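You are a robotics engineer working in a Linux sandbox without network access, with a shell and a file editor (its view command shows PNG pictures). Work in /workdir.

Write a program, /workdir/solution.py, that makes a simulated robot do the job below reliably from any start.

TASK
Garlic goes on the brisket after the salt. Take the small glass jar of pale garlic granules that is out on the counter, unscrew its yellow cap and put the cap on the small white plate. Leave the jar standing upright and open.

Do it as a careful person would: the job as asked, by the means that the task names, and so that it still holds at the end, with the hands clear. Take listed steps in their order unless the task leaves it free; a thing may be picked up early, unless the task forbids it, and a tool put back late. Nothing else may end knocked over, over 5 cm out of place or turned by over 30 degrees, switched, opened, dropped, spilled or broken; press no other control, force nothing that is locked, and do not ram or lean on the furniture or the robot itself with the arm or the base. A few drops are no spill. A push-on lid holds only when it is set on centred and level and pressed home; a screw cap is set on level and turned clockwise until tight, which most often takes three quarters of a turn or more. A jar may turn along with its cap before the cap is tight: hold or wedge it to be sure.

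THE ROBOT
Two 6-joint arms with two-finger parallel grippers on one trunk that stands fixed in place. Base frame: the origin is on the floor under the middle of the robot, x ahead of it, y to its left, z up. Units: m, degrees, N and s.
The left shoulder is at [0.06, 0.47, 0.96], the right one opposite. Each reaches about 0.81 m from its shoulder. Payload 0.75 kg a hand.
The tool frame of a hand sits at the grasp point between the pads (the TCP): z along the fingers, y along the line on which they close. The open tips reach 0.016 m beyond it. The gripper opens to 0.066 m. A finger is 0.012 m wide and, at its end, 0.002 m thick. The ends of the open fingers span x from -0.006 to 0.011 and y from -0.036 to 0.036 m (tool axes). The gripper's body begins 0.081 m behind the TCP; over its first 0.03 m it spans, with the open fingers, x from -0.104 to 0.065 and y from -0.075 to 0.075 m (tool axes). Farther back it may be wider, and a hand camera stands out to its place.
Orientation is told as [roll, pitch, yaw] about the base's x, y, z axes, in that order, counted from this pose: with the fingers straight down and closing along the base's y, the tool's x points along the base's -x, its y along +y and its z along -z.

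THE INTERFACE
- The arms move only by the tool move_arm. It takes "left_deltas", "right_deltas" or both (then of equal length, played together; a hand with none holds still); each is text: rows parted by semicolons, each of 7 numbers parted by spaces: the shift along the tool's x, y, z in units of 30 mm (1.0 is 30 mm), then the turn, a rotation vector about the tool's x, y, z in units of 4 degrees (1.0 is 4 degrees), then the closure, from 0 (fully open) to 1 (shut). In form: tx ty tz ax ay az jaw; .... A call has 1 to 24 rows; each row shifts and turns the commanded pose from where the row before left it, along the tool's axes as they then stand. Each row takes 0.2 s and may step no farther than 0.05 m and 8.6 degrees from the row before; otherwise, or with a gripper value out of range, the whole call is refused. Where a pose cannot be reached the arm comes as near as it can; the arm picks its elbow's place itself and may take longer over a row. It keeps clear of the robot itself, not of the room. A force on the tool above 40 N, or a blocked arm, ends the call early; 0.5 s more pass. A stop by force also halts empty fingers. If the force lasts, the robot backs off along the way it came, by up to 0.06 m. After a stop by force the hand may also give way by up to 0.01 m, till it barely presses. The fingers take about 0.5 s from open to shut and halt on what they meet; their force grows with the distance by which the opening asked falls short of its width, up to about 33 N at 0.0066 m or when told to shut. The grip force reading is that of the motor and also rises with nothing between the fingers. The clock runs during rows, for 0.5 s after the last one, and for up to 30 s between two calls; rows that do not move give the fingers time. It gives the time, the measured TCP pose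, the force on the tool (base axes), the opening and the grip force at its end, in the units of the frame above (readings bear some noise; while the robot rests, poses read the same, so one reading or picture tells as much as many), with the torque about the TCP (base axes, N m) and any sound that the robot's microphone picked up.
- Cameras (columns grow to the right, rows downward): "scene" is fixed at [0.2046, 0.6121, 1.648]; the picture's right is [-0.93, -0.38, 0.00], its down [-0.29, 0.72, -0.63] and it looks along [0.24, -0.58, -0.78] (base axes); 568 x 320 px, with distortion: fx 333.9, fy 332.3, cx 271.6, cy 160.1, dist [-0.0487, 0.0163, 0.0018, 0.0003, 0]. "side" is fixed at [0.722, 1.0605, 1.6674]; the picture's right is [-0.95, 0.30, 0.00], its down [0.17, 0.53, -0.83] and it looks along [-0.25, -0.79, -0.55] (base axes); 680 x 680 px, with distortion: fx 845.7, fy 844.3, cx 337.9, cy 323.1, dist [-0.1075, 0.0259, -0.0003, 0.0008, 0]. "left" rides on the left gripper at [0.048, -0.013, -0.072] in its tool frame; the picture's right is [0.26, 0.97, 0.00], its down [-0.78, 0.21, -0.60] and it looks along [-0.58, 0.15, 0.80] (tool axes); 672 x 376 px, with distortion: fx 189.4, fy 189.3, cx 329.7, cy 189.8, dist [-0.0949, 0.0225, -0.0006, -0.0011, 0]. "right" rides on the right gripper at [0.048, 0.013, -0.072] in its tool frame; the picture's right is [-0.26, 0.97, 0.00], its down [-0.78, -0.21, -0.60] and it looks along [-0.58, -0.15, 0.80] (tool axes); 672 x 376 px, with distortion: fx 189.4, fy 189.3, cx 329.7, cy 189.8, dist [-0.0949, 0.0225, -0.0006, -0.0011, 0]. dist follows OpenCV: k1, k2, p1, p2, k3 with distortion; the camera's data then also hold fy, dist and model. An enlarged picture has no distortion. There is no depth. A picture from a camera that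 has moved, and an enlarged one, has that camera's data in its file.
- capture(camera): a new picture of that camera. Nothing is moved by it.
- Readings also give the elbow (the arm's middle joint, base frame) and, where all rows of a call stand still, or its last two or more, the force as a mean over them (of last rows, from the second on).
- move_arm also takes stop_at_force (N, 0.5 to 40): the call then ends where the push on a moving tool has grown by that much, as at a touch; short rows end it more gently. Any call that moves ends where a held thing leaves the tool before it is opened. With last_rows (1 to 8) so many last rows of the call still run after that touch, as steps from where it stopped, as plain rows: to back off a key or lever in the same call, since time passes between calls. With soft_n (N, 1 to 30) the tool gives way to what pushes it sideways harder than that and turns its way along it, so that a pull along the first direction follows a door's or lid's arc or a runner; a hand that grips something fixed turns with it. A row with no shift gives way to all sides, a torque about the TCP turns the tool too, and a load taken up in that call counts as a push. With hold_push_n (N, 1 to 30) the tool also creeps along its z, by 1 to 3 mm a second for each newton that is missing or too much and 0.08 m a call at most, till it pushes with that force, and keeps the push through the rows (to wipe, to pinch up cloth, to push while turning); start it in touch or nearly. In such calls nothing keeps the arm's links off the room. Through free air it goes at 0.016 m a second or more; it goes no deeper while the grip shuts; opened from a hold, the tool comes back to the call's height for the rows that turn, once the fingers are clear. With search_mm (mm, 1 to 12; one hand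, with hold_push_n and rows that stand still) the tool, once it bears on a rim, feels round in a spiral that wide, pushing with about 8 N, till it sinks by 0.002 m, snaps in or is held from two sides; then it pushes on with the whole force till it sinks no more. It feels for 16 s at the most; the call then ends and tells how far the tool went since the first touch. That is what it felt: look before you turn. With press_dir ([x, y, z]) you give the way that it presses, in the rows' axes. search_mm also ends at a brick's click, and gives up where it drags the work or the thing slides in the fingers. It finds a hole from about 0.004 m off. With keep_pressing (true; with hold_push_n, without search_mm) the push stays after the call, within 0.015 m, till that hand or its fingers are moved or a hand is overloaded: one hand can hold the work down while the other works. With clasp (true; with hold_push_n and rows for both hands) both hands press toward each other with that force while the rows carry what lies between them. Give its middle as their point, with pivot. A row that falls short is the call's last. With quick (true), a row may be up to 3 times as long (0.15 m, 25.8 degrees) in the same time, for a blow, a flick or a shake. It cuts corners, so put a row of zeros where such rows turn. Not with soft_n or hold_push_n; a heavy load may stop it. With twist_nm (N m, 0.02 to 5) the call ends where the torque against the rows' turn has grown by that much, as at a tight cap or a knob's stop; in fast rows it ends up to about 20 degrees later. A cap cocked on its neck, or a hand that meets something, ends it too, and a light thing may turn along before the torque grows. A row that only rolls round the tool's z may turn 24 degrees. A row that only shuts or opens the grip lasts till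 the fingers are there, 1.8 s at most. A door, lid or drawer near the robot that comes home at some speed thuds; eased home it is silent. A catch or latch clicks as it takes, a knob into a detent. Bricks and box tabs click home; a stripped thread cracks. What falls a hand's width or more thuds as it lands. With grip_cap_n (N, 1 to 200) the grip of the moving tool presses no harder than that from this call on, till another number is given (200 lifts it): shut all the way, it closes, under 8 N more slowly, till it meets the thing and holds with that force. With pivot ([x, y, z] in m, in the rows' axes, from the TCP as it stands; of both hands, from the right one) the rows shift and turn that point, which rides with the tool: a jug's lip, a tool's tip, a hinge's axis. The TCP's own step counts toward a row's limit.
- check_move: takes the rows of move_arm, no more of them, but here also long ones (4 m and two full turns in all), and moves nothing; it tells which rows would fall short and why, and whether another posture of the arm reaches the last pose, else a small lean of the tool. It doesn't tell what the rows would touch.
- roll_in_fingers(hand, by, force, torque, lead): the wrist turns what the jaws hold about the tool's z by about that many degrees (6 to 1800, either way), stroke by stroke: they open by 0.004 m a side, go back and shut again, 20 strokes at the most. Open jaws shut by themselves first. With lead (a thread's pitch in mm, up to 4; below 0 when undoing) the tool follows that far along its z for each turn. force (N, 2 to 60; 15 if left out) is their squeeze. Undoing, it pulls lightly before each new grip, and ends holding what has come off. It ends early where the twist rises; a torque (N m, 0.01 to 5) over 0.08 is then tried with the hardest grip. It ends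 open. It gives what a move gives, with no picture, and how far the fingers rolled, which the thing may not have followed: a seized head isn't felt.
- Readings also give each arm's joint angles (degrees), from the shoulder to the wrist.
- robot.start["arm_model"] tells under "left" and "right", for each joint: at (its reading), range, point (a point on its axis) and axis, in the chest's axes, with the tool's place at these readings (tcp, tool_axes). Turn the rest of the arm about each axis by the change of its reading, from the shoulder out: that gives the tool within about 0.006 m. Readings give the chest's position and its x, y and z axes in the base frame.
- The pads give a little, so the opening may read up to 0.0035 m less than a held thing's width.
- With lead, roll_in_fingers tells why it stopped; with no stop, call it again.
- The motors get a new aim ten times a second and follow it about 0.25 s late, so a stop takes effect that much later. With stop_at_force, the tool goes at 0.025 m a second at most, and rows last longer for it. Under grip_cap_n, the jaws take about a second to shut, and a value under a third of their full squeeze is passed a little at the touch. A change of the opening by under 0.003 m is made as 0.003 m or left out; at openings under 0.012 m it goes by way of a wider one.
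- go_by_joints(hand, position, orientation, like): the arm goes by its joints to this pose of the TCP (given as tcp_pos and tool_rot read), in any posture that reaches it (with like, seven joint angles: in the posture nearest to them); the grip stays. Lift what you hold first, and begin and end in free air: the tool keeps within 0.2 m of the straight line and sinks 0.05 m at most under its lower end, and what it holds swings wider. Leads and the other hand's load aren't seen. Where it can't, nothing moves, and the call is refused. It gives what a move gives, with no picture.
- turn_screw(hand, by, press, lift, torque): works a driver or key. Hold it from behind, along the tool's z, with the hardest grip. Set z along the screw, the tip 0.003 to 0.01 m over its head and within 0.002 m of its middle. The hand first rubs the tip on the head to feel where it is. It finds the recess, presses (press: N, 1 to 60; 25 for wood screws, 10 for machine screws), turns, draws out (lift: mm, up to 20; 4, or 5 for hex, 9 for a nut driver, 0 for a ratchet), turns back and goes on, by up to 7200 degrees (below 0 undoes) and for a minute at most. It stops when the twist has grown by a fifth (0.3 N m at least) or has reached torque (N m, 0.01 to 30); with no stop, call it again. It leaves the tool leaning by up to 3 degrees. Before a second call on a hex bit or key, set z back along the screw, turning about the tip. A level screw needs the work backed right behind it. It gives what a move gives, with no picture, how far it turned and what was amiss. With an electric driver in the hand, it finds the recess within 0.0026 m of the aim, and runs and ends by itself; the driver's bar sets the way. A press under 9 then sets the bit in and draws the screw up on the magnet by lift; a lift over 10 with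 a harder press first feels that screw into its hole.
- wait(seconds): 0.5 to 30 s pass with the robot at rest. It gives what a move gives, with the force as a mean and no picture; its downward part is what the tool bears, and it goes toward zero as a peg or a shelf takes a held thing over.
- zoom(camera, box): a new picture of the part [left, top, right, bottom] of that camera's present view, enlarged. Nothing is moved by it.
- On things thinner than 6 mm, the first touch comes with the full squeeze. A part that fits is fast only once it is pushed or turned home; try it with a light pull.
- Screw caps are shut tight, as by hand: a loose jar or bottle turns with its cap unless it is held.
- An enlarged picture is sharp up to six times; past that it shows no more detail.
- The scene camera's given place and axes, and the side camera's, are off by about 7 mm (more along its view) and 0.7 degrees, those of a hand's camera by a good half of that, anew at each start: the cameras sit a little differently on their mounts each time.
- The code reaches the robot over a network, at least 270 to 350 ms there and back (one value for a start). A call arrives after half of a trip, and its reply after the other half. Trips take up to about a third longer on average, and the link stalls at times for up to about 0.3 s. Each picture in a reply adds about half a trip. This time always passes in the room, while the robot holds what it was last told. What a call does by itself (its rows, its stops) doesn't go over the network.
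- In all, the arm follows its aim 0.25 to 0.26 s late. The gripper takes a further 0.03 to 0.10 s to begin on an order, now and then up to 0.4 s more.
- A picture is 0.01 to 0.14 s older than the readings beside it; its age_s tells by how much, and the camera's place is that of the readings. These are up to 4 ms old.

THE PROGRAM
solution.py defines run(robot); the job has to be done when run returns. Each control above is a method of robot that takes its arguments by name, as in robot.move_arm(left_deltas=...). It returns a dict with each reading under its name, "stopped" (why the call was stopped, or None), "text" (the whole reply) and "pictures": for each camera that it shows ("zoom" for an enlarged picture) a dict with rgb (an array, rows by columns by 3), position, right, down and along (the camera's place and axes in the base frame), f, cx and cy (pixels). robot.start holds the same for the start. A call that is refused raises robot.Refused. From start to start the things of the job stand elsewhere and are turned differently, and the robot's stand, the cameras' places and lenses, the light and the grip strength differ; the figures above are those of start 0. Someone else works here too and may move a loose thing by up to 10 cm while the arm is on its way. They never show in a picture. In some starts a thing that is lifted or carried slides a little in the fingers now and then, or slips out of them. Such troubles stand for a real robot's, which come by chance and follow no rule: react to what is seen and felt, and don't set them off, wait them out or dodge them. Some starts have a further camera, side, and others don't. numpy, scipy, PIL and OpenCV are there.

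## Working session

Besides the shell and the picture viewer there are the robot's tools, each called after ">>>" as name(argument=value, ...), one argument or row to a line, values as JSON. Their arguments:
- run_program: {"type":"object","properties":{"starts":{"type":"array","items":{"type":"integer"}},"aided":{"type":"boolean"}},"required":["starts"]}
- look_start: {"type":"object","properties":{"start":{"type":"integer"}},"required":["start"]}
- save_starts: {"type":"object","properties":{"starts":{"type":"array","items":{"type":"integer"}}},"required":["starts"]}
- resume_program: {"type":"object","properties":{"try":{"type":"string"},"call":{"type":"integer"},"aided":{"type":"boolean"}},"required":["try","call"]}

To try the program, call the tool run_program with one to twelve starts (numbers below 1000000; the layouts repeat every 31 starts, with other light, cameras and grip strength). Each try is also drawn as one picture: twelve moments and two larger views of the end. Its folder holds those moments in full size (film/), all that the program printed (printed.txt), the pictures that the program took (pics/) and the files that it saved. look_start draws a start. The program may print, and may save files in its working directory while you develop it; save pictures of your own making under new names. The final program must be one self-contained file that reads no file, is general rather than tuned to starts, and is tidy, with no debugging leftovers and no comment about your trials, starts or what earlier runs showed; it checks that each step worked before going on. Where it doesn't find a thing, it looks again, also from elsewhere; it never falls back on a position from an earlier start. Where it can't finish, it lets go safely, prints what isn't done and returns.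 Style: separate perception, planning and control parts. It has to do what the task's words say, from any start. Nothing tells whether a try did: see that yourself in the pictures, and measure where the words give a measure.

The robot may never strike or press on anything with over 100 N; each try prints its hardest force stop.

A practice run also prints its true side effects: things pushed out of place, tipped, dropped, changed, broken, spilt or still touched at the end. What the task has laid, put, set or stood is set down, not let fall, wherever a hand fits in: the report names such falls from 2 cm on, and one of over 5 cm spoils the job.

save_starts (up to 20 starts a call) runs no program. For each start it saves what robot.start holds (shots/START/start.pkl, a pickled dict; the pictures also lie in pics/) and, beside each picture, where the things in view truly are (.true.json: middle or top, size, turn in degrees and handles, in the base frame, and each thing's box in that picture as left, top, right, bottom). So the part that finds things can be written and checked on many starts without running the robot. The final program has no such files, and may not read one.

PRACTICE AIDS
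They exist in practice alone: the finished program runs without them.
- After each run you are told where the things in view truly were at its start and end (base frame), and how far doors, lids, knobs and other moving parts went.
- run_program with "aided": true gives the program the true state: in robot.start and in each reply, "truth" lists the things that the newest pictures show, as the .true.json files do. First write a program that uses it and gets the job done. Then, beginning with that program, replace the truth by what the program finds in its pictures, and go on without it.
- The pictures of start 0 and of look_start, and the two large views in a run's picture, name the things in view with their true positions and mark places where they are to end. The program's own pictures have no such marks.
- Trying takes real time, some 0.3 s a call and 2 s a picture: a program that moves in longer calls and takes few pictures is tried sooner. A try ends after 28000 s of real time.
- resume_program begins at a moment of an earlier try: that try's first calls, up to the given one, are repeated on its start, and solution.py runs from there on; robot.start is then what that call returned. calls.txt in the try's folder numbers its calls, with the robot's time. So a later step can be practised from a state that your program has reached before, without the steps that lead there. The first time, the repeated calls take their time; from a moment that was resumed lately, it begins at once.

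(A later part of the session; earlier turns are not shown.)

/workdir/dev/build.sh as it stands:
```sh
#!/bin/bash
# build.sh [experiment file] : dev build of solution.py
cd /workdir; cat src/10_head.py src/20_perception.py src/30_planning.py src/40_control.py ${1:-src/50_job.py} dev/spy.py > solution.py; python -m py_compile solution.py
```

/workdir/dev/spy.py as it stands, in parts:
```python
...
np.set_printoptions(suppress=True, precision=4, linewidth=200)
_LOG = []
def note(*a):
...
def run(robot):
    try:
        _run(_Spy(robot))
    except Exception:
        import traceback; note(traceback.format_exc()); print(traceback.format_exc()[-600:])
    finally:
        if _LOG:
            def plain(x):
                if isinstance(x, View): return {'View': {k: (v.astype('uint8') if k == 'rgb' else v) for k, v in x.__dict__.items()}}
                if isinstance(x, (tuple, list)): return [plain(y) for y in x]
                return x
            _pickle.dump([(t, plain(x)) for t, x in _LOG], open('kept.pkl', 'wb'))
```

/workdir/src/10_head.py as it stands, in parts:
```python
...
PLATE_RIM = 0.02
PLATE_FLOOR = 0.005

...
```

>>> run_program(
  starts=[6,10,11],
  aided=true,
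)

```text
start 6: the program ran to its end; ended at 165 s after 94 calls; force stops 0; side effects: none; picture: runs/008_start6/film.png
truly, at the start (base frame, m): spice jar middle [0.538, -0.124, 0.96], turned 38.0 degrees; side plate middle [0.476, 0.076, 0.92], turned -58.0 degrees; lid middle [0.538, -0.124, 1.004], turned 38.0 degrees
truly, at the end (base frame, m): spice jar middle [0.409, -0.078, 0.96], turned 52.0 degrees; side plate middle [0.493, 0.168, 0.92], turned -59.0 degrees; lid middle [0.5, 0.17, 0.925], turned 127.0 degrees; tap lever middle [0.69, 0.53, 0.98], turned to -0.0 degrees (shut 0.0, open 40.0); pepper lid middle [0.752, -0.216, 1.039], turned -125.0 degrees; jar of black pepper middle [0.752, -0.216, 0.977], turned -125.0 degrees
truly, parts that move: tap lever turns from 0 (shut) to 40 (open) degrees: -0 at the start, -0 to -0 on the way, -0 at the end

start 10: the program ran to its end; ended at 148 s after 89 calls; force stops 0; side effects: none; picture: runs/008_start10/film.png
truly, at the start (base frame, m): spice jar middle [0.521, -0.019, 0.96], turned -76.0 degrees; side plate middle [0.406, 0.312, 0.92], turned -7.0 degrees; lid middle [0.521, -0.019, 1.004], turned -76.0 degrees; paper towel on the roll middle [0.639, -0.283, 1.067], its own corners [[0.706, -0.299, 0.93], [0.707, -0.298, 1.201], [0.648, -0.215, 1.204], [0.653, -0.214, 0.933]], 3% lying open; paper towel on the roll middle [0.659, -0.242, 1.066], its own corners [[0.583, -0.279, 0.93], [0.563, -0.258, 1.2], [0.707, -0.298, 1.201], [0.707, -0.298, 0.93]], 5% lying open; roll of paper towels middle [0.658, -0.27, 1.069], turned -90.0 degrees; pepper lid middle [0.703, -0.066, 1.039], turned -125.0 degrees
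truly, at the end (base frame, m): spice jar middle [0.405, 0.107, 0.96], turned -61.0 degrees; side plate middle [0.406, 0.312, 0.92], turned -7.0 degrees; lid middle [0.413, 0.32, 0.925], turned 19.0 degrees; pepper lid middle [0.703, -0.066, 1.039], turned -125.0 degrees; jar of black pepper middle [0.703, -0.066, 0.977], turned -125.0 degrees; paper towel on the roll middle [0.659, -0.242, 1.066], its own corners [[0.583, -0.279, 0.93], [0.563, -0.258, 1.2], [0.707, -0.298, 1.201], [0.707, -0.298, 0.93]], 5% lying open
truly, parts that move: tap lever turns from 0 (shut) to 40 (open) degrees: -0 at the start, -0 to -0 on the way, -0 at the end

start 11: the program ran to its end; ended at 157 s after 94 calls; force stops 0; side effects: none; picture: runs/008_start11/film.png
truly, at the start (base frame, m): spice jar middle [0.455, -0.206, 0.96], turned 163.0 degrees; side plate middle [0.52, 0.002, 0.92], turned 19.0 degrees; lid middle [0.455, -0.206, 1.004], turned 163.0 degrees; cap of the dish soap middle [0.672, 0.58, 1.117], turned 80.0 degrees; bottle of dish soap middle [0.672, 0.58, 1.017], turned 80.0 degrees; tap lever middle [0.69, 0.48, 0.98], turned to -0.0 degrees (shut 0.0, open 40.0); mixer tap spout middle [0.768, 0.42, 1.181], turned to 0.0 degrees (shut 0.0, open 60.0); sponge middle [0.67, 0.7, 0.927]; paper towel on the roll middle [0.689, -0.483, 1.067], its own corners [[0.756, -0.499, 0.93], [0.757, -0.498, 1.201], [0.698, -0.415, 1.204], [0.703, -0.414, 0.933]], 3% lying open; paper towel on the roll middle [0.709, -0.442, 1.066], its own corners [[0.633, -0.479, 0.93], [0.613, -0.458, 1.2], [0.757, -0.498, 1.201], [0.757, -0.498, 0.93]], 5% lying open; roll of paper towels middle [0.708, -0.47, 1.069], turned -90.0 degrees
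truly, at the end (base frame, m): spice jar middle [0.389, -0.071, 0.96], turned -179.0 degrees; side plate middle [0.516, 0.015, 0.92], turned 18.0 degrees; lid middle [0.503, 0.026, 0.925], turned -103.0 degrees; pepper lid middle [0.753, -0.266, 1.039], turned -125.0 degrees; jar of black pepper middle [0.753, -0.266, 0.977], turned -125.0 degrees
truly, parts that move: tap lever turns from 0 (shut) to 40 (open) degrees: -0 at the start, -0 to -0 on the way, -0 at the end; mixer tap spout turns from 0 (shut) to 60 (open) degrees: 0 at the start, 0 to 0 on the way, 0 at the end
```

```bash
cd /workdir; cat > dev/brief.sh <<'E'
#!/bin/bash
for d in "$@"; do echo "== $d"; grep -E "^(seen|MOVED|GRIP|PULL|DOWN|plate|layout|Trace|[A-Z][a-zA-Z]*Error)|STOPPED|SOUND" $d/log.txt | sed -E 's/array|np.float64//g; s/([0-9]\.[0-9]{3})[0-9]+/\1/g; s/ +/ /g' | cut -c1-${W:-230}; done
E
chmod +x dev/brief.sh; dev/brief.sh runs/008_start11; dev/brief.sh runs/008_start{6,10} | grep -v ^seen
```

```text
== runs/008_start11
seen right (([ 16.961, 14.269, -22.406]), ([ 4.177, -2.896, 57.069]), ([ 33.192, 12.308, 162.320]))
seen right (([ 7.944, -7.915, 9.796]), ([ 3.290, -3.415, 57.099]), ([-56.558, -5.551, 76.454]))
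seen right (([1.589, 3.430, 3.607]), ([ 2.628, -3.824, 57.107]), ([-54.110, 1.973, 29.293]))
seen right (([-0.205, 4.410, 2.475]), ([ 2.629, -4.295, 57.074 ]), ([-39.705, 4.308, -10.573]))
seen right (([ 0.545, -4.287, -0.071]), ([ 2.677 , -4.354, 57.067]), ([-39.377, -0.953 , -11.465]))
layout Layout(jar=([ 0.460, -0.209, 0.91 ]), plate=([0.522, 0.002, 0.91 ]), edge=(0.346), clarity=np.float32(0.918)) station Station(foot=([ 0.396, -0.08 , 0.91 ]), axis=([-0.203, 0.333, 0.920])) offset [ 0.001 -0.023 -0.006]
seen right None
seen left (([-24.814 , 21.699, 14.565]), ([-16.548, 25.016, 48.817]), ([-5.130, 57.241, 93.626]))
seen left (([ 2.391, 1.974, -1.893]), ([-16.382, 24.072, 49.344]), ([ 5.080, -2.996, 45.416]))
seen left (([ 0.204, -0.337, -0.377]), ([-17.026, 20.526, 50.710]), ([ 1.295, -1.515, 6.872]))
GRIP 0.038 0.039 [ 0.393 -0.076 0.955]
seen left (([ 0.623, -1.503, 1.535]), ([-16.458 , 19.510, 51.296 ]), ([3.195, 2.731 , 4.614]))
GRIP 0.038 0.039 [ 0.393 -0.076 0.955 ]
seen left (([-0.54 , 1.694, 0.684]), ([-16.094, 20.007 , 51.219]), ([3.419, 0.649, 5.133]))
GRIP 0.038 0.039 [ 0.393 -0.075 0.955 ]
seen left (([-0.399, -1.059, 1.452]), ([-16.587, 19.383, 51.302]), ([3.068, 0.075, 7.166]))
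GRIP 0.038 0.039 [ 0.393 -0.076 0.954]
PULL 0.012 [ 0.393 -0.076 0.955 ]
plate [ 0.523 -0.021 0.903] (([ 0.519, -0.01 , 0.91 ]), np.float32(0.468)) 0.037
plate [ 0.519 -0.01 0.91 ] (([ 0.519, -0.007, 0.91 ]), np.float32(0.561)) 0.037
DOWN [0.499 0.016 0.941] 0.037
seen left (([-1.340, 4.748, -5.112]), ([ 1.433, 2.672, 57.215]), ([ -9.897, 28.417 , 101.286]))
== runs/008_start6
layout Layout(jar=([ 0.538, -0.124, 0.91 ]), plate=([0.474, 0.071, 0.91 ]), edge=(0.340), clarity=np.float32(0.922)) station Station(foot=([ 0.41 , -0.085, 0.91 ]), axis=([-0.225, 0.357, 0.906])) offset [-0.005 0.012 0.002]
GRIP 0.038 0.04 [ 0.395 -0.045 0.970]
GRIP 0.038 0.04 [ 0.395 -0.046 0.970]
GRIP 0.038 0.04 [ 0.396 -0.046 0.970]
GRIP 0.038 0.04 [ 0.396 -0.046 0.970]
PULL -0.000 [ 0.395 -0.045 0.970]
PULL 0.009 [ 0.393 -0.044 0.970]
plate [0.468 0.083 0.912] (([0.504, 0.182, 0.91 ]), np.float32(0.350)) 0.038
plate [0.504 0.182 0.91 ] (([0.495, 0.173, 0.91 ]), np.float32(0.590)) 0.038
DOWN [0.501 0.171 0.933] 0.038
== runs/008_start10
layout Layout(jar=([ 0.518, -0.015, 0.91 ]), plate=([0.402, 0.317, 0.91 ]), edge=(0.284), clarity=np.float32(0.928)) station Station(foot=([0.399, 0.105, 0.91 ]), axis=([0., 0., 1.])) offset [-0.003 0.001 -0.000]
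GRIP 0.037 0.041 [0.398 0.113 0.963]
GRIP 0.037 0.041 [0.394 0.115 0.963]
GRIP 0.037 0.041 [0.392 0.116 0.963]
GRIP 0.037 0.041 [0.391 0.117 0.963]
PULL 0.015 [0.391 0.117 0.963]
plate [0.398 0.318 0.909] (([0.411, 0.323, 0.91 ]), np.float32(0.613)) 0.037
plate [0.411 0.323 0.91 ] (([0.411, 0.323, 0.91 ]), np.float32(0.550)) 0.037
DOWN [0.417 0.322 0.936] 0.037
```

View /workdir/runs/008_start11/film.png

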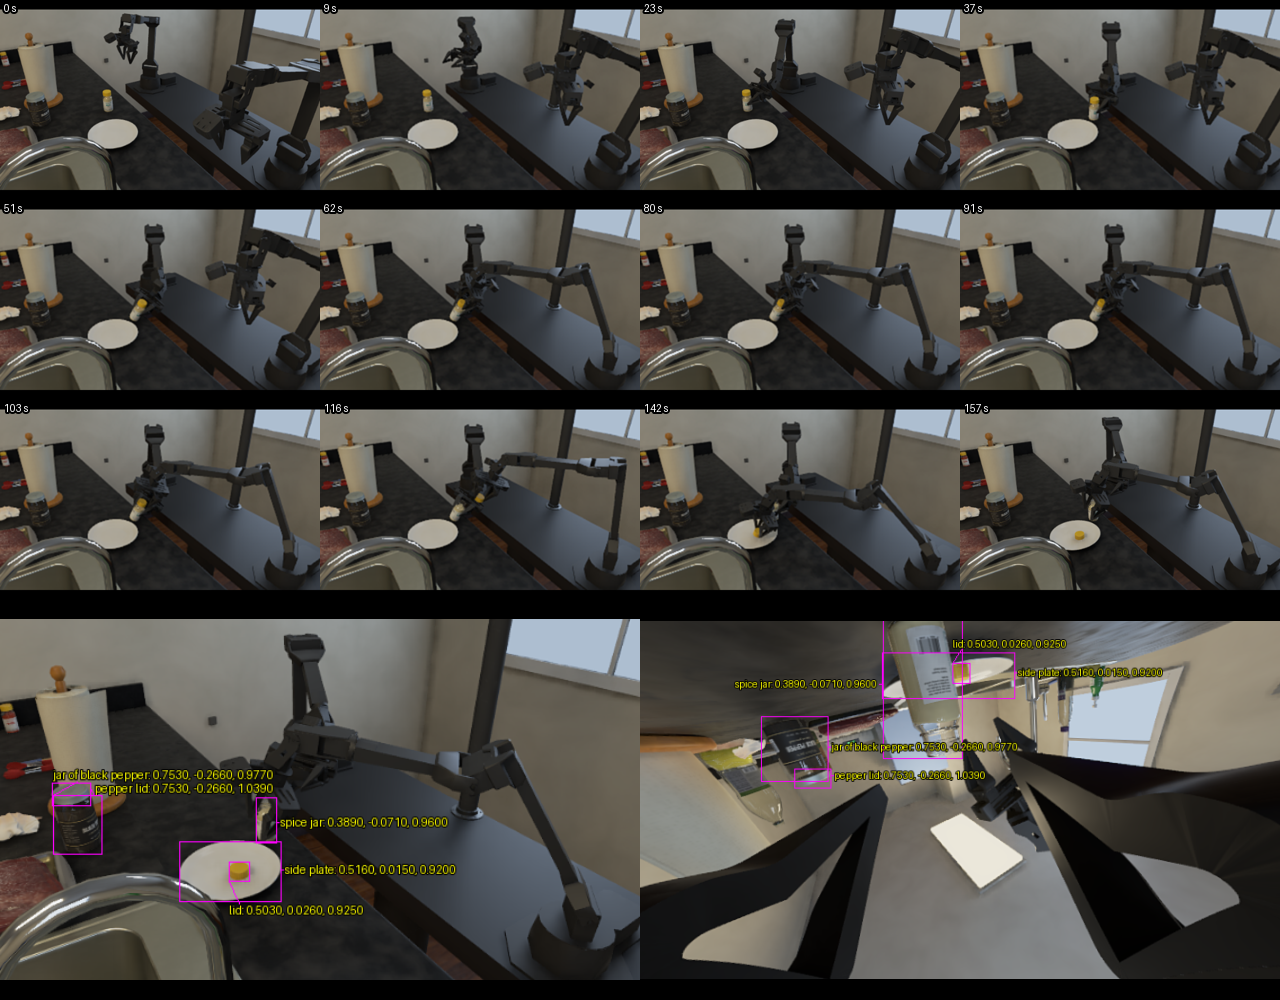

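```bash
cd /workdir; for s in 11 6; do grep -A1 "truth" runs/008_start$s/log.txt | grep -v "^--" | paste - - | grep plate | sed -E "s/.*'side plate': \((\[[^]]*\]).*(#[0-9]+ [a-z]+ \{'camera': '[a-z]+').*/\1 \2/" | uniq -w 20; done; sed -n '/^PULL/,$p' runs/008_start11/log.txt | grep -v "truth\|share" | cut -c1-150 | head -60
```

```text
[0.52, 0.002, 0.92] #2 capture {'camera': 'scene'
[0.516, 0.015, 0.92] #87 zoom {'camera': 'left'
[0.476, 0.076, 0.92] #2 capture {'camera': 'scene'
[0.493, 0.168, 0.92] #56 zoom {'camera': 'left'
PULL 0.012470287560883933 [ 0.3934 -0.0766  0.955 ]
#67 move_arm {'left_deltas': 1} t=114.8
      l [0.3488, -0.027, 1.0395] [27.2, -16.9, -116.5] F[11.2, -19.7, 3.8] T[-0.34, -0.22, -0.04] gap 0.0385 26.7 q[61, 23, 0, 68, -3, 58, -51]
#68 move_arm {'left_deltas': 3} t=116.3
      l [0.3125, 0.0339, 1.0581] [26.8, -16.9, -116.4] F[9.9, -15.7, 6.1] T[0.33, 0.16, 0.0] gap 0.0385 26.4 q[61, 8, 0, 86, -3, 55, -50]
#69 move_arm {'right_deltas': 4} t=117.9
      r [0.4009, -0.0923, 0.9557] [-1.1, -74.7, 26.7] F[6.7, 13.1, -1.3] T[0.18, -0.17, -0.27] gap 0.0398 26.0 q[60, 16, 0, 122, -127, 44, 146]
#70 move_arm {'right_deltas': 1} t=118.9
      r [0.3992, -0.0961, 0.9556] [-0.6, -74.4, 26.4] F[6.1, 13.4, -5.1] T[0.15, -0.19, -0.23] gap 0.0398 26.2 q[60, 15, 0, 123, -127, 43, 146]
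#71 move_arm {'right_deltas': 1} t=120.0
      r [0.4001, -0.0974, 0.9559] [0.2, -74.2, 25.5] F[6.6, 9.9, -6.8] T[-0.09, 0.23, 0.29] gap 0.0398 26.5 q[60, 15, 0, 124, -127, 43, 147]
#72 move_arm {'right_deltas': 1} t=121.0
      r [0.4009, -0.0988, 0.9569] [-2.6, -74.4, 27.9] F[4.2, 7.3, -8.0] T[-0.12, 0.27, 0.31] gap 0.0398 26.5 q[60, 15, 0, 124, -127, 43, 146]
#73 move_arm {'right_deltas': 1} t=122.1
      r [0.401, -0.0987, 0.9575] [-1.5, -74.6, 26.8] F[1.2, 3.2, -9.2] T[-0.06, 0.21, 0.0] gap 0.0398 26.8 q[60, 15, 0, 124, -127, 44, 146]
#74 move_arm {'right_deltas': 12, 'hold_push_n': 2, 'press_dir': [0.9640954042341101, 0.006951448760291662, 0.2654651180377582]} t=125.3
      r [0.4033, -0.0959, 0.956] [4.7, -76.7, 20.7] F[0.4, 0.2, 6.8] T[-0.12, 0.4, 0.07] gap 0.0398 26.8 q[60, 16, 0, 124, -130, 46, 151]
#75 move_arm {'left_deltas': 10} t=128.2
      l [0.4089, 0.0406, 1.0459] [5.2, -26.7, -58.9] F[-12.5, 16.1, -8.2] T[-0.22, -0.28, -0.05] gap 0.0377 24.1 q[52, 21, 0, 68, -2, 64, -6]
#76 move_arm {'left_deltas': 9} t=130.9
      l [0.4124, 0.0371, 1.0353] [-18.7, -18.6, -0.4] F[-8.5, 9.9, -2.2] T[0.27, 0.27, -0.02] gap 0.0377 24.9 q[52, 23, 0, 67, -2, 64, 48]
#77 capture {'camera': 'left'} t=None
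plate [ 0.5233 -0.0219  0.9038] (array([ 0.519, -0.01 ,  0.91 ]), np.float32(0.4683501)) 0.0377
#78 move_arm {'left_deltas': 3} t=133.1
      l [0.4553, 0.0287, 0.9885] [-16.9, -17.2, -0.4] F[-17.2, 19.1, -6.9] T[-0.26, -0.32, 0.03] gap 0.0377 24.4 q[48, 33, 0, 59, -1, 64, 46]
#79 capture {'camera': 'left'} t=None
plate [ 0.519 -0.01   0.91 ] (array([ 0.519, -0.007,  0.91 ]), np.float32(0.5611497)) 0.0377
#80 move_arm {'left_deltas': 3} t=135.3
      l [0.4963, 0.0189, 0.9643] [-16.5, -17.2, -1.0] F[-21.2, 21.8, -8.1] T[-0.2, -0.32, 0.04] gap 0.0377 24.0 q[46, 43, 0, 46, 0, 68, 42]
#81 move_arm {'left_deltas': 12, 'hold_push_n': 2, 'press_dir': [0.29570805004404666, 0.27131371330637605, 0.9159397458954671]} t=138.5
      l [0.4989, 0.0167, 0.9411] [-17.1, -17.7, -0.9] F[13.7, -16.4, 15.2] T[0.62, 0.41, 0.07] gap 0.0377 24.4 q[46, 43, 0, 50, 0, 63, 42]
#82 move_arm {'left_deltas': 12, 'hold_push_n': 2, 'press_dir': [0.3040330609254903, 0.28012089178409294, 0.9105471892496083]} t=141.8
      l [0.499, 0.0167, 0.9413] [-17.2, -17.8, -0.9] F[-12.7, 12.3, -0.8] T[-0.2, -0.39, -0.02] gap 0.0377 24.5 q[46, 43, 0, 50, 0, 63, 42]
DOWN [0.499  0.0167 0.9413] 0.0377
#83 move_arm {'left_deltas': 2} t=143.2
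      l [0.4982, 0.0149, 0.945] [-17.5, -18.1, -1.1] F[0.1, 0.4, 5.2] T[0.08, 0.04, -0.01] gap 0.065 0.1 q[46, 43, 0, 50, 0, 63, 42]
#84 move_arm {'left_deltas': 2} t=144.4
      l [0.4902, 0.0263, 0.9462] [-14.5, -15.3, -1.7] F[-4.0, 3.6, -9.1] T[-0.22, -0.34, -0.02] gap 0.0658 0.0 q[46, 43, 0, 49, 0, 68, 42]
#85 move_arm {'left_deltas': 2} t=145.7
      l [0.4918, 0.025, 0.9782] [-16.4, -17.0, -0.8] F[3.8, -3.4, -7.0] T[-0.01, 0.01, -0.01] gap 0.0658 0.0 q[46, 41, 0, 47, 0, 69, 42]
#86 move_arm {'left_deltas': 2} t=146.9
      l [0.4557, 0.0235, 1.025] [-17.8, -18.3, -0.7] F[18.7, -19.8, 6.1] T[-0.36, -0.23, -0.07] gap 0.0658 0.1 q[49, 33, 0, 52, -1, 70, 45]
#87 zoom {'camera': 'left', 'box': [263, 58, 432, 228]} t=None
seen left (array([-1.3404,  4.7482, -5.1129]), array([ 1.4333,  2.6725, 57.2155]), array([ -9.8974,  28.417 , 101.2867]))
#88 move_arm {'right_deltas': 2} t=149.2
      r [0.4031, -0.0956, 0.956] [4.6, -77.0, 20.9] F[-4.2, -1.5, 5.1] T[0.1, -0.13, -0.22] gap 0.0658 0.1 q[60, 16, 0, 124, -131, 46, 151]
#89 move_arm {'right_deltas': 2} t=150.6
      r [0.3909, -0.1024, 0.9432] [0.3, -75.7, 25.1] F[7.7, 10.9, -7.2] T[-0.1, 0.15, 0.19] gap 0.0658 0.1 q[61, 16, 0, 126, -130, 48, 151]
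#90 move_arm {'right_deltas': 2} t=151.8
      r [0.3903, -0.1024, 0.9576] [4.7, -76.9, 20.9] F[6.6, 11.3, -7.5] T[0.11, -0.24, -0.16] gap 0.0658 0.0 q[61, 15, 0, 126, -130, 48, 151]
#91 move_arm {'right_deltas': 2} t=153.1
      r [0.376, -0.1076, 0.9588] [4.4, -76.8, 21.5] F[8.3, 11.6, -8.5] T[-0.14, 0.21, 0.26] gap 0.0658 0.1 q[63, 13, 0, 129, -129, 48, 151]
#92 move_arm {'right_deltas': 3} t=154.5
      r [0.3583, -0.118, 0.9623] [4.2, -77.5, 21.2] F[8.4, 11.9, -7.5] T[-0.1, 0.26, 0.28] gap 0.0658 0.1 q[66, 10, 0, 132, -126, 51, 151]
#93 move_arm {'right_deltas': 3} t=156.0
      r [0.3122, -0.1387, 1.0029] [4.7, -77.9, 20.7] F[6.4, 11.6, -6.5] T[-0.06, 0.21, 0.3] gap 0.0658 0.1 q[73, -2, 0, 138, -115, 52, 141]
#94 capture {'camera': 'right'} t=None
```

```bash
cd /workdir; python - <<'E'
s=open('dev/spy.py').read()
s=s.replace("            hs = [h","            if name != 'check_move' and 't' in r: _CALLS.append((name, k, {a: b for a, b in r.items() if a not in ('pictures', 'text', 'truth')}))\n            hs = [h")
s=s.replace("_LOG = []","_LOG = []; _CALLS = []")
s=s.replace("    finally:\n","    finally:\n        _pickle.dump(({a: b for a, b in robot.start.items() if a != 'pictures'}, _CALLS), open('calls.pkl', 'wb'))\n")
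open('dev/spy.py','w').write(s)
E
sed -i 's/^PLATE_FLOOR = 0.005/PLATE_FLOOR = 0.006/' src/10_head.py; dev/build.sh
```

```text
(no output)
```

>>> run_program(
  starts=[0,1,2,3,4,7,8,9,17,29],
  aided=true,
)

```text
start 0: the program ran to its end; ended at 35 s after 27 calls; force stops 1, the hardest at 47 N; side effects: garlic/cap is still touched; picture: runs/009_start0/film.png
truly, at the start (base frame, m): spice jar middle [0.526, 0.032, 0.96], turned -147.0 degrees; side plate middle [0.492, 0.312, 0.92], turned -8.0 degrees; lid middle [0.526, 0.032, 1.004], turned -147.0 degrees
truly, at the end (base frame, m): spice jar middle [0.437, 0.131, 0.962], turned -126.0 degrees; side plate middle [0.492, 0.312, 0.92], turned -8.0 degrees; lid middle [0.431, 0.132, 1.006], turned -126.0 degrees; pepper lid middle [0.752, -0.166, 1.039], turned -125.0 degrees; jar of black pepper middle [0.752, -0.166, 0.977], turned -125.0 degrees
Not done: the jar slipped

start 1: the program ran to its end; ended at 163 s after 101 calls; force stops 0; side effects: none; picture: runs/009_start1/film.png
truly, at the start (base frame, m): spice jar middle [0.478, 0.038, 0.96], turned 61.0 degrees; side plate middle [0.473, 0.223, 0.92], turned -108.0 degrees; lid middle [0.478, 0.038, 1.004], turned 61.0 degrees
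truly, at the end (base frame, m): spice jar middle [0.372, 0.095, 0.96], turned 76.0 degrees; side plate middle [0.473, 0.223, 0.92], turned -108.0 degrees; lid middle [0.476, 0.227, 0.925], turned 141.0 degrees; tap lever middle [0.64, 0.58, 0.98], turned to -0.0 degrees (shut 0.0, open 40.0); mixer tap spout middle [0.718, 0.52, 1.181], turned to 0.0 degrees (shut 0.0, open 60.0)
truly, parts that move: mixer tap spout turns from 0 (shut) to 60 (open) degrees: 0 at the start, 0 to 0 on the way, 0 at the end; tap lever turns from 0 (shut) to 40 (open) degrees: -0 at the start, -0 to -0 on the way, -0 at the end

start 2: the program ran to its end; ended at 176 s after 104 calls; force stops 0; side effects: none; picture: runs/009_start2/film.png
truly, at the start (base frame, m): spice jar middle [0.524, -0.098, 0.96], turned 142.0 degrees; side plate middle [0.436, 0.111, 0.92], turned 160.0 degrees; lid middle [0.524, -0.098, 1.004], turned 142.0 degrees
truly, at the end (base frame, m): spice jar middle [0.405, -0.041, 0.96], turned 160.0 degrees; side plate middle [0.436, 0.111, 0.92], turned 160.0 degrees; lid middle [0.446, 0.114, 0.925], turned -141.0 degrees
truly, parts that move: tap lever turns from 0 (shut) to 40 (open) degrees: -0 at the start, -0 to -0 on the way, -0 at the end

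start 3: the program ran to its end; ended at 166 s after 99 calls; force stops 0; side effects: none; picture: runs/009_start3/film.png
truly, at the start (base frame, m): spice jar middle [0.508, -0.145, 0.96], turned 28.0 degrees; side plate middle [0.502, 0.158, 0.92], turned 135.0 degrees; lid middle [0.508, -0.145, 1.004], turned 28.0 degrees; cap of the dish soap middle [0.672, 0.63, 1.117], turned 80.0 degrees; tap lever middle [0.69, 0.53, 0.98], turned to -0.0 degrees (shut 0.0, open 40.0); bottle of dish soap middle [0.672, 0.63, 1.017], turned 80.0 degrees; mixer tap spout middle [0.768, 0.47, 1.181], turned to 0.0 degrees (shut 0.0, open 60.0); sponge middle [0.67, 0.75, 0.927]
truly, at the end (base frame, m): spice jar middle [0.384, 0.039, 0.96], turned 44.0 degrees; side plate middle [0.502, 0.158, 0.92], turned 135.0 degrees; lid middle [0.499, 0.158, 0.925], turned 111.0 degrees; tap lever middle [0.69, 0.53, 0.98], turned to -0.0 degrees (shut 0.0, open 40.0)
truly, parts that move: tap lever turns from 0 (shut) to 40 (open) degrees: -0 at the start, -0 to -0 on the way, -0 at the end; mixer tap spout turns from 0 (shut) to 60 (open) degrees: 0 at the start, 0 to 0 on the way, 0 at the end

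start 4: the program ran to its end; ended at 106 s after 72 calls; force stops 4, the hardest at 40 N; side effects: garlic tipped; garlic was pushed out of place; picture: runs/009_start4/film.png
truly, at the start (base frame, m): spice jar middle [0.376, 0.062, 0.96], turned 48.0 degrees; side plate middle [0.47, 0.228, 0.92], turned -91.0 degrees; lid middle [0.376, 0.062, 1.004], turned 48.0 degrees; pepper lid middle [0.702, -0.166, 1.039], turned -125.0 degrees
truly, at the end (base frame, m): spice jar middle [0.45, 0.105, 0.932], turned -110.0 degrees; side plate middle [0.471, 0.229, 0.92], turned -91.0 degrees; lid middle [0.491, 0.09, 0.932], turned -110.0 degrees; pepper lid middle [0.702, -0.166, 1.039], turned -125.0 degrees; jar of black pepper middle [0.702, -0.166, 0.977], turned -125.0 degrees
truly, parts that move: tap lever turns from 0 (shut) to 40 (open) degrees: -0 at the start, -0 to -0 on the way, -0 at the end; mixer tap spout turns from 0 (shut) to 60 (open) degrees: 0 at the start, 0 to 0 on the way, 0 at the end
Traceback (most recent call last):
  File "solution.py", line 889, in run
    _run(_Spy(robot))
    ~~~~^^^^^^^^^^^^^
  File "solution.py", line 849, in run
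    job.unscrew()
    ~~~~~~~~~~~^^
  File "solution.py", line 782, in unscrew
    arm.settle(top_grip(Cap(cap.centre, axis), back), 0.002, 0.01)
                            ^^^^^^^^^^
AttributeError: 'NoneType' object has no attribute 'centre'

start 7: the program ran to its end; ended at 176 s after 100 calls; force stops 0; side effects: none; picture: runs/009_start7/film.png
truly, at the start (base frame, m): spice jar middle [0.419, -0.182, 0.96], turned -164.0 degrees; side plate middle [0.393, 0.169, 0.92], turned -165.0 degrees; lid middle [0.419, -0.182, 1.004], turned -164.0 degrees; cap of the dish soap middle [0.622, 0.58, 1.117], turned 80.0 degrees; bottle of dish soap middle [0.622, 0.58, 1.017], turned 80.0 degrees; tap lever middle [0.64, 0.48, 0.98], turned to -0.0 degrees (shut 0.0, open 40.0); paper towel on the roll middle [0.639, -0.483, 1.067], its own corners [[0.706, -0.499, 0.93], [0.707, -0.498, 1.201], [0.648, -0.415, 1.204], [0.653, -0.414, 0.933]], 3% lying open; paper towel on the roll middle [0.659, -0.442, 1.066], its own corners [[0.583, -0.479, 0.93], [0.563, -0.458, 1.2], [0.707, -0.498, 1.201], [0.707, -0.498, 0.93]], 5% lying open; mixer tap spout middle [0.718, 0.42, 1.181], turned to 0.0 degrees (shut 0.0, open 60.0); roll of paper towels middle [0.658, -0.47, 1.069], turned -90.0 degrees; pepper lid middle [0.703, -0.266, 1.039], turned -125.0 degrees
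truly, at the end (base frame, m): spice jar middle [0.352, 0.012, 0.96], turned -142.0 degrees; side plate middle [0.393, 0.169, 0.92], turned -165.0 degrees; lid middle [0.391, 0.17, 0.925], turned -72.0 degrees; tap lever middle [0.64, 0.48, 0.98], turned to -0.0 degrees (shut 0.0, open 40.0)
truly, parts that move: tap lever turns from 0 (shut) to 40 (open) degrees: -0 at the start, -0 to -0 on the way, -0 at the end; mixer tap spout turns from 0 (shut) to 60 (open) degrees: 0 at the start, 0 to 0 on the way, 0 at the end

start 8: the program ran to its end; ended at 167 s after 104 calls; force stops 0; side effects: none; picture: runs/009_start8/film.png
truly, at the start (base frame, m): spice jar middle [0.497, -0.099, 0.96], turned 113.0 degrees; side plate middle [0.51, 0.117, 0.92], turned 22.0 degrees; lid middle [0.497, -0.099, 1.004], turned 113.0 degrees; paper towel on the roll middle [0.709, -0.442, 1.066], its own corners [[0.633, -0.479, 0.93], [0.613, -0.458, 1.2], [0.757, -0.498, 1.201], [0.757, -0.498, 0.93]], 5% lying open; paper towel on the roll middle [0.689, -0.483, 1.067], its own corners [[0.756, -0.499, 0.93], [0.757, -0.498, 1.201], [0.698, -0.415, 1.204], [0.703, -0.414, 0.933]], 3% lying open; pepper lid middle [0.753, -0.266, 1.039], turned -125.0 degrees; roll of paper towels middle [0.708, -0.47, 1.069], turned -90.0 degrees; jar of black pepper middle [0.753, -0.266, 0.977], turned -125.0 degrees
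truly, at the end (base frame, m): spice jar middle [0.388, 0.03, 0.96], turned 133.0 degrees; side plate middle [0.51, 0.117, 0.92], turned 21.0 degrees; lid middle [0.501, 0.136, 0.925], turned -171.0 degrees; tap lever middle [0.69, 0.48, 0.98], turned to -0.0 degrees (shut 0.0, open 40.0); mixer tap spout middle [0.768, 0.42, 1.181], turned to 0.0 degrees (shut 0.0, open 60.0)
truly, parts that move: tap lever turns from 0 (shut) to 40 (open) degrees: -0 at the start, -0 to -0 on the way, -0 at the end; mixer tap spout turns from 0 (shut) to 60 (open) degrees: 0 at the start, 0 to 0 on the way, 0 at the end

start 9: the program ran to its end; ended at 155 s after 94 calls; force stops 0; side effects: none; picture: runs/009_start9/film.png
truly, at the start (base frame, m): spice jar middle [0.508, -0.177, 0.96], turned 49.0 degrees; side plate middle [0.417, 0.167, 0.92], turned 91.0 degrees; lid middle [0.508, -0.177, 1.004], turned 49.0 degrees; cap of the dish soap middle [0.672, 0.58, 1.117], turned 80.0 degrees; bottle of dish soap middle [0.672, 0.58, 1.017], turned 80.0 degrees; tap lever middle [0.69, 0.48, 0.98], turned to -0.0 degrees (shut 0.0, open 40.0); mixer tap spout middle [0.768, 0.42, 1.181], turned to 0.0 degrees (shut 0.0, open 60.0); sponge middle [0.67, 0.7, 0.927]
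truly, at the end (base frame, m): spice jar middle [0.407, 0.007, 0.96], turned 69.0 degrees; side plate middle [0.417, 0.167, 0.92], turned 91.0 degrees; lid middle [0.421, 0.161, 0.925], turned 127.0 degrees; tap lever middle [0.69, 0.48, 0.98], turned to -0.0 degrees (shut 0.0, open 40.0)
truly, parts that move: tap lever turns from 0 (shut) to 40 (open) degrees: -0 at the start, -0 to -0 on the way, -0 at the end; mixer tap spout turns from 0 (shut) to 60 (open) degrees: 0 at the start, 0 to 0 on the way, 0 at the end

start 17: the program ran to its end; ended at 169 s after 99 calls; force stops 0; side effects: none; picture: runs/009_start17/film.png
truly, at the start (base frame, m): spice jar middle [0.423, -0.16, 0.96], turned -153.0 degrees; side plate middle [0.446, 0.06, 0.92], turned 94.0 degrees; lid middle [0.423, -0.16, 1.004], turned -153.0 degrees; cap of the dish soap middle [0.672, 0.58, 1.117], turned 80.0 degrees; bottle of dish soap middle [0.672, 0.58, 1.017], turned 80.0 degrees; tap lever middle [0.69, 0.48, 0.98], turned to -0.0 degrees (shut 0.0, open 40.0); paper towel on the roll middle [0.689, -0.483, 1.067], its own corners [[0.756, -0.499, 0.93], [0.757, -0.498, 1.201], [0.698, -0.415, 1.204], [0.703, -0.414, 0.933]], 3% lying open; paper towel on the roll middle [0.708, -0.443, 1.066], its own corners [[0.633, -0.479, 0.93], [0.613, -0.458, 1.2], [0.757, -0.498, 1.201], [0.757, -0.499, 0.93]], 5% lying open; roll of paper towels middle [0.708, -0.47, 1.069], turned -90.0 degrees; mixer tap spout middle [0.768, 0.42, 1.181], turned to 0.0 degrees (shut 0.0, open 60.0); wooden towel holder middle [0.708, -0.47, 1.089], turned -65.0 degrees; pepper lid middle [0.752, -0.266, 1.039], turned -125.0 degrees; sponge middle [0.67, 0.7, 0.927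]; jar of black pepper middle [0.752, -0.266, 0.977], turned -125.0 degrees
truly, at the end (base frame, m): spice jar middle [0.409, -0.099, 0.96], turned -144.0 degrees; side plate middle [0.446, 0.06, 0.92], turned 94.0 degrees; lid middle [0.421, 0.068, 0.925], turned -80.0 degrees
truly, parts that move: tap lever turns from 0 (shut) to 40 (open) degrees: -0 at the start, -0 to -0 on the way, -0 at the end; mixer tap spout turns from 0 (shut) to 60 (open) degrees: 0 at the start, 0 to 0 on the way, 0 at the end

start 29: the program ran to its end; ended at 197 s after 123 calls; force stops 2, the hardest at 40 N; side effects: garlic tipped; garlic was pushed out of place; garlic is still touched; picture: runs/009_start29/film.png
truly, at the start (base frame, m): spice jar middle [0.413, -0.207, 0.96], turned -154.0 degrees; side plate middle [0.364, -0.001, 0.92], turned 89.0 degrees; paper towel on the roll middle [0.639, -0.483, 1.067], its own corners [[0.706, -0.499, 0.93], [0.707, -0.498, 1.201], [0.648, -0.415, 1.204], [0.653, -0.414, 0.933]], 3% lying open; lid middle [0.413, -0.207, 1.004], turned -154.0 degrees; roll of paper towels middle [0.658, -0.47, 1.069], turned -90.0 degrees; paper towel on the roll middle [0.658, -0.443, 1.066], its own corners [[0.583, -0.479, 0.93], [0.563, -0.458, 1.2], [0.707, -0.498, 1.201], [0.707, -0.499, 0.93]], 5% lying open; cap of the dish soap middle [0.622, 0.58, 1.117], turned 80.0 degrees; wooden towel holder middle [0.658, -0.47, 1.089], turned -65.0 degrees; bottle of dish soap middle [0.622, 0.58, 1.017], turned 80.0 degrees; tap lever middle [0.64, 0.48, 0.98], turned to -0.0 degrees (shut 0.0, open 40.0); pepper lid middle [0.702, -0.266, 1.039], turned -125.0 degrees; jar of black pepper middle [0.702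, -0.266, 0.977], turned -125.0 degrees; mixer tap spout middle [0.718, 0.42, 1.181], turned to 0.0 degrees (shut 0.0, open 60.0)
truly, at the end (base frame, m): spice jar middle [0.347, -0.167, 0.96], turned -134.0 degrees; side plate middle [0.429, -0.032, 0.92], turned 91.0 degrees; lid middle [0.369, -0.151, 0.996], turned -6.0 degrees; jar of black pepper middle [0.702, -0.266, 0.977], turned -125.0 degrees; pepper lid middle [0.702, -0.266, 1.039], turned -125.0 degrees; paper towel on the roll middle [0.658, -0.443, 1.066], its own corners [[0.583, -0.479, 0.93], [0.563, -0.458, 1.2], [0.707, -0.498, 1.201], [0.707, -0.499, 0.93]], 5% lying open; wooden towel holder middle [0.658, -0.47, 1.089], turned -65.0 degrees; paper towel on the roll middle [0.639, -0.483, 1.067], its own corners [[0.706, -0.499, 0.93], [0.707, -0.498, 1.201], [0.648, -0.415, 1.204], [0.653, -0.414, 0.933]], 3% lying open; roll of paper towels middle [0.658, -0.47, 1.069], turned -90.0 degrees
truly, parts that move: tap lever turns from 0 (shut) to 40 (open) degrees: -0 at the start, -0 to -0 on the way, -0 at the end; mixer tap spout turns from 0 (shut) to 60 (open) degrees: 0 at the start, 0 to 0 on the way, 0 at the end
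Traceback (most recent call last):
  File "solution.py", line 889, in run
    _run(_Spy(robot))
    ~~~~^^^^^^^^^^^^^
  File "solution.py", line 850, in run
    job.put_cap()
    ~~~~~~~~~~~^^
  File "solution.py", line 821, in put_cap
    plate = found[0]
            ~~~~~^^^
TypeError: 'NoneType' object is not subscriptable
```

```bash
cd /workdir; W=200 dev/brief.sh runs/009_* | grep -E "^==|MOVED|None|STOPPED|SOUND|Error|Trace|PULL"
```

```text
== runs/009_start0
 r [0.422, 0.140, 1.022] [3.2, -77.9, 34.2] F[0.6, 2.2, 2.0] T[-0.03, 0.15, 0.05] gap 0.035 33.2 q[67, 42, 0, 64, -93, 29, 100] STOPPED stopped in row 2 (right hand): the force on the tool passed its 
== runs/009_start1
PULL 0.013 [0.382 0.091 0.965]
== runs/009_start17
PULL 0.006 [ 0.397 -0.058 0.976]
PULL 0.022 [ 0.397 -0.058 0.976]
== runs/009_start2
PULL 0.007 [ 0.401 -0.035 0.966]
PULL 0.024 [ 0.401 -0.035 0.966]
== runs/009_start29
 l [0.338, -0.116, 1.001] [27.6, 15.8, -176.8] F[4.9, -12.6, 3.9] T[0.27, 0.1, 0.31] gap 0.037 32.5 q[66, 43, 0, 41, -4, 65, -114] STOPPED stopped in row 5 (left hand): the arm was blocked (hand on th
 l [0.346, -0.114, 1.000] [27.6, 14.5, -173.5] F[2.9, -5.5, 1.9] T[0.12, -0.05, 0.06] gap 0.037 32.6 q[65, 44, 0, 39, -4, 66, -111] STOPPED stopped in row 6 (left hand): the arm was blocked (hand on t
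 l [0.348, -0.109, 1.009] [29.9, 12.4, -166.9] F[7.1, -15.8, 6.3] T[0.32, 0.09, 0.12] gap 0.038 28.6 q[65, 42, 0, 42, -5, 65, -104] STOPPED stopped in row 7 (left hand): the arm was blocked (hand on t
 l [0.351, -0.107, 1.006] [30.3, 9.9, -163.1] F[2.5, -7.1, 2.0] T[0.3, -0.01, 0.12] gap 0.037 26.0 q[64, 42, 0, 42, -4, 65, -101] STOPPED stopped in row 7 (left hand): the arm was blocked (hand on the
PULL -0.000 [ 0.340 -0.132 0.971]
 l [0.346, -0.102, 1.007] [29.5, 9.7, -163.3] F[-2.1, 3.6, -0.9] T[0.42, 0.04, 0.08] gap 0.037 32.8 q[65, 40, 0, 44, -5, 65, -100] STOPPED stopped in row 3 (left hand): the force on the tool passed it
PULL -0.000 [ 0.337 -0.128 0.972 ]
PULL -0.000 [ 0.335 -0.127 0.972]
 l [0.346, -0.098, 1.005] [31.1, 6.9, -157.5] F[5.2, -12.1, 5.0] T[0.39, 0.08, 0.09] gap 0.037 32.9 q[65, 38, 0, 48, -5, 62, -94] STOPPED stopped in row 8 (left hand): the arm was blocked (hand on the
PULL -0.000 [ 0.333 -0.125 0.972]
 l [0.339, -0.091, 1.006] [29.8, 6.6, -157.5] F[-1.5, 2.5, 0.4] T[0.36, 0.05, 0.08] gap 0.037 33.4 q[65, 37, 0, 51, -5, 62, -93] STOPPED stopped in row 3 (left hand): the force on the tool passed its 
PULL -0.000 [ 0.329 -0.119 0.974]
PULL -0.000 [ 0.327 -0.117 0.974 ]
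 l [0.354, -0.082, 1.005] [31.4, -6.0, -135.3] F[-0.4, 2.3, -0.4] T[0.11, 0.02, 0.03] gap 0.0 25.5 q[63, 35, 0, 54, -5, 59, -69] STOPPED stopped in row 9 (left hand): the held thing left the tool; the
PULL -0.000 [ 0.337 -0.130 0.972]
PULL 0.015 [ 0.337 -0.130 0.972]
plate [ 0.358 -0.001 0.905] None 0.0
Traceback (most recent call last):
TypeError: 'NoneType' object is not subscriptable
== runs/009_start3
PULL 0.002 [0.400 0.033 0.966]
PULL 0.017 [0.401 0.032 0.966]
== runs/009_start4
 r [0.376, 0.078, 1.021] [4.7, -73.9, 33.7] F[0.5, -0.3, 1.0] T[0.0, 0.2, 0.21] gap 0.038 26.2 q[69, 26, 0, 88, -101, 30, 113] STOPPED stopped in row 2 (right hand): the force on the tool passed its l
seen right None
 l [0.386, 0.115, 1.025] [8.0, 3.2, -179.1] F[5.5, -6.6, 0.6] T[0.22, 0.33, -0.01] gap 0.066 0.1 q[46, 19, 0, 71, 3, 82, -134] STOPPED stopped in row 3 (left hand): the force on the tool passed its li
 l [0.381, 0.117, 1.025] [8.0, 2.8, -178.4] F[6.3, -6.1, 4.8] T[0.29, 0.18, 0.01] gap 0.065 0.1 q[46, 18, 0, 72, 3, 82, -133] STOPPED stopped in row 2 (left hand): the force on the tool passed its lim
 l [0.389, 0.129, 1.024] [6.7, -2.5, -132.1] F[-1.7, 0.2, 0.8] T[0.24, 0.25, -0.04] gap 0.0 18.5 q[45, 18, 0, 73, 2, 82, -87] STOPPED stopped in row 9 (left hand): the arm was blocked (hand on the oth
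 l [0.377, 0.112, 1.022] [8.0, 2.1, -179.6] F[6.9, -6.1, 6.9] T[0.12, 0.21, -0.04] gap 0.065 0.0 q[47, 19, 0, 72, 4, 82, -133] STOPPED stopped in row 1 (left hand): the force on the tool passed its li
 l [0.382, 0.084, 1.008] [7.1, -2.1, -156.1] F[-1.4, 1.0, -0.7] T[-0.17, 0.03, 0.21] gap 0.037 25.5 q[48, 25, 0, 65, 4, 84, -108] STOPPED stopped in row 6 (left hand): the arm was blocked (hand on the
seen left None
Traceback (most recent call last):
AttributeError: 'NoneType' object has no attribute 'centre'
== runs/009_start7
PULL 0.012 [0.337 0.016 0.958]
== runs/009_start8
PULL 0.010 [0.391 0.019 0.956]
== runs/009_start9
PULL 0.006 [0.407 0.019 0.962]
PULL 0.021 [0.407 0.019 0.962]
```

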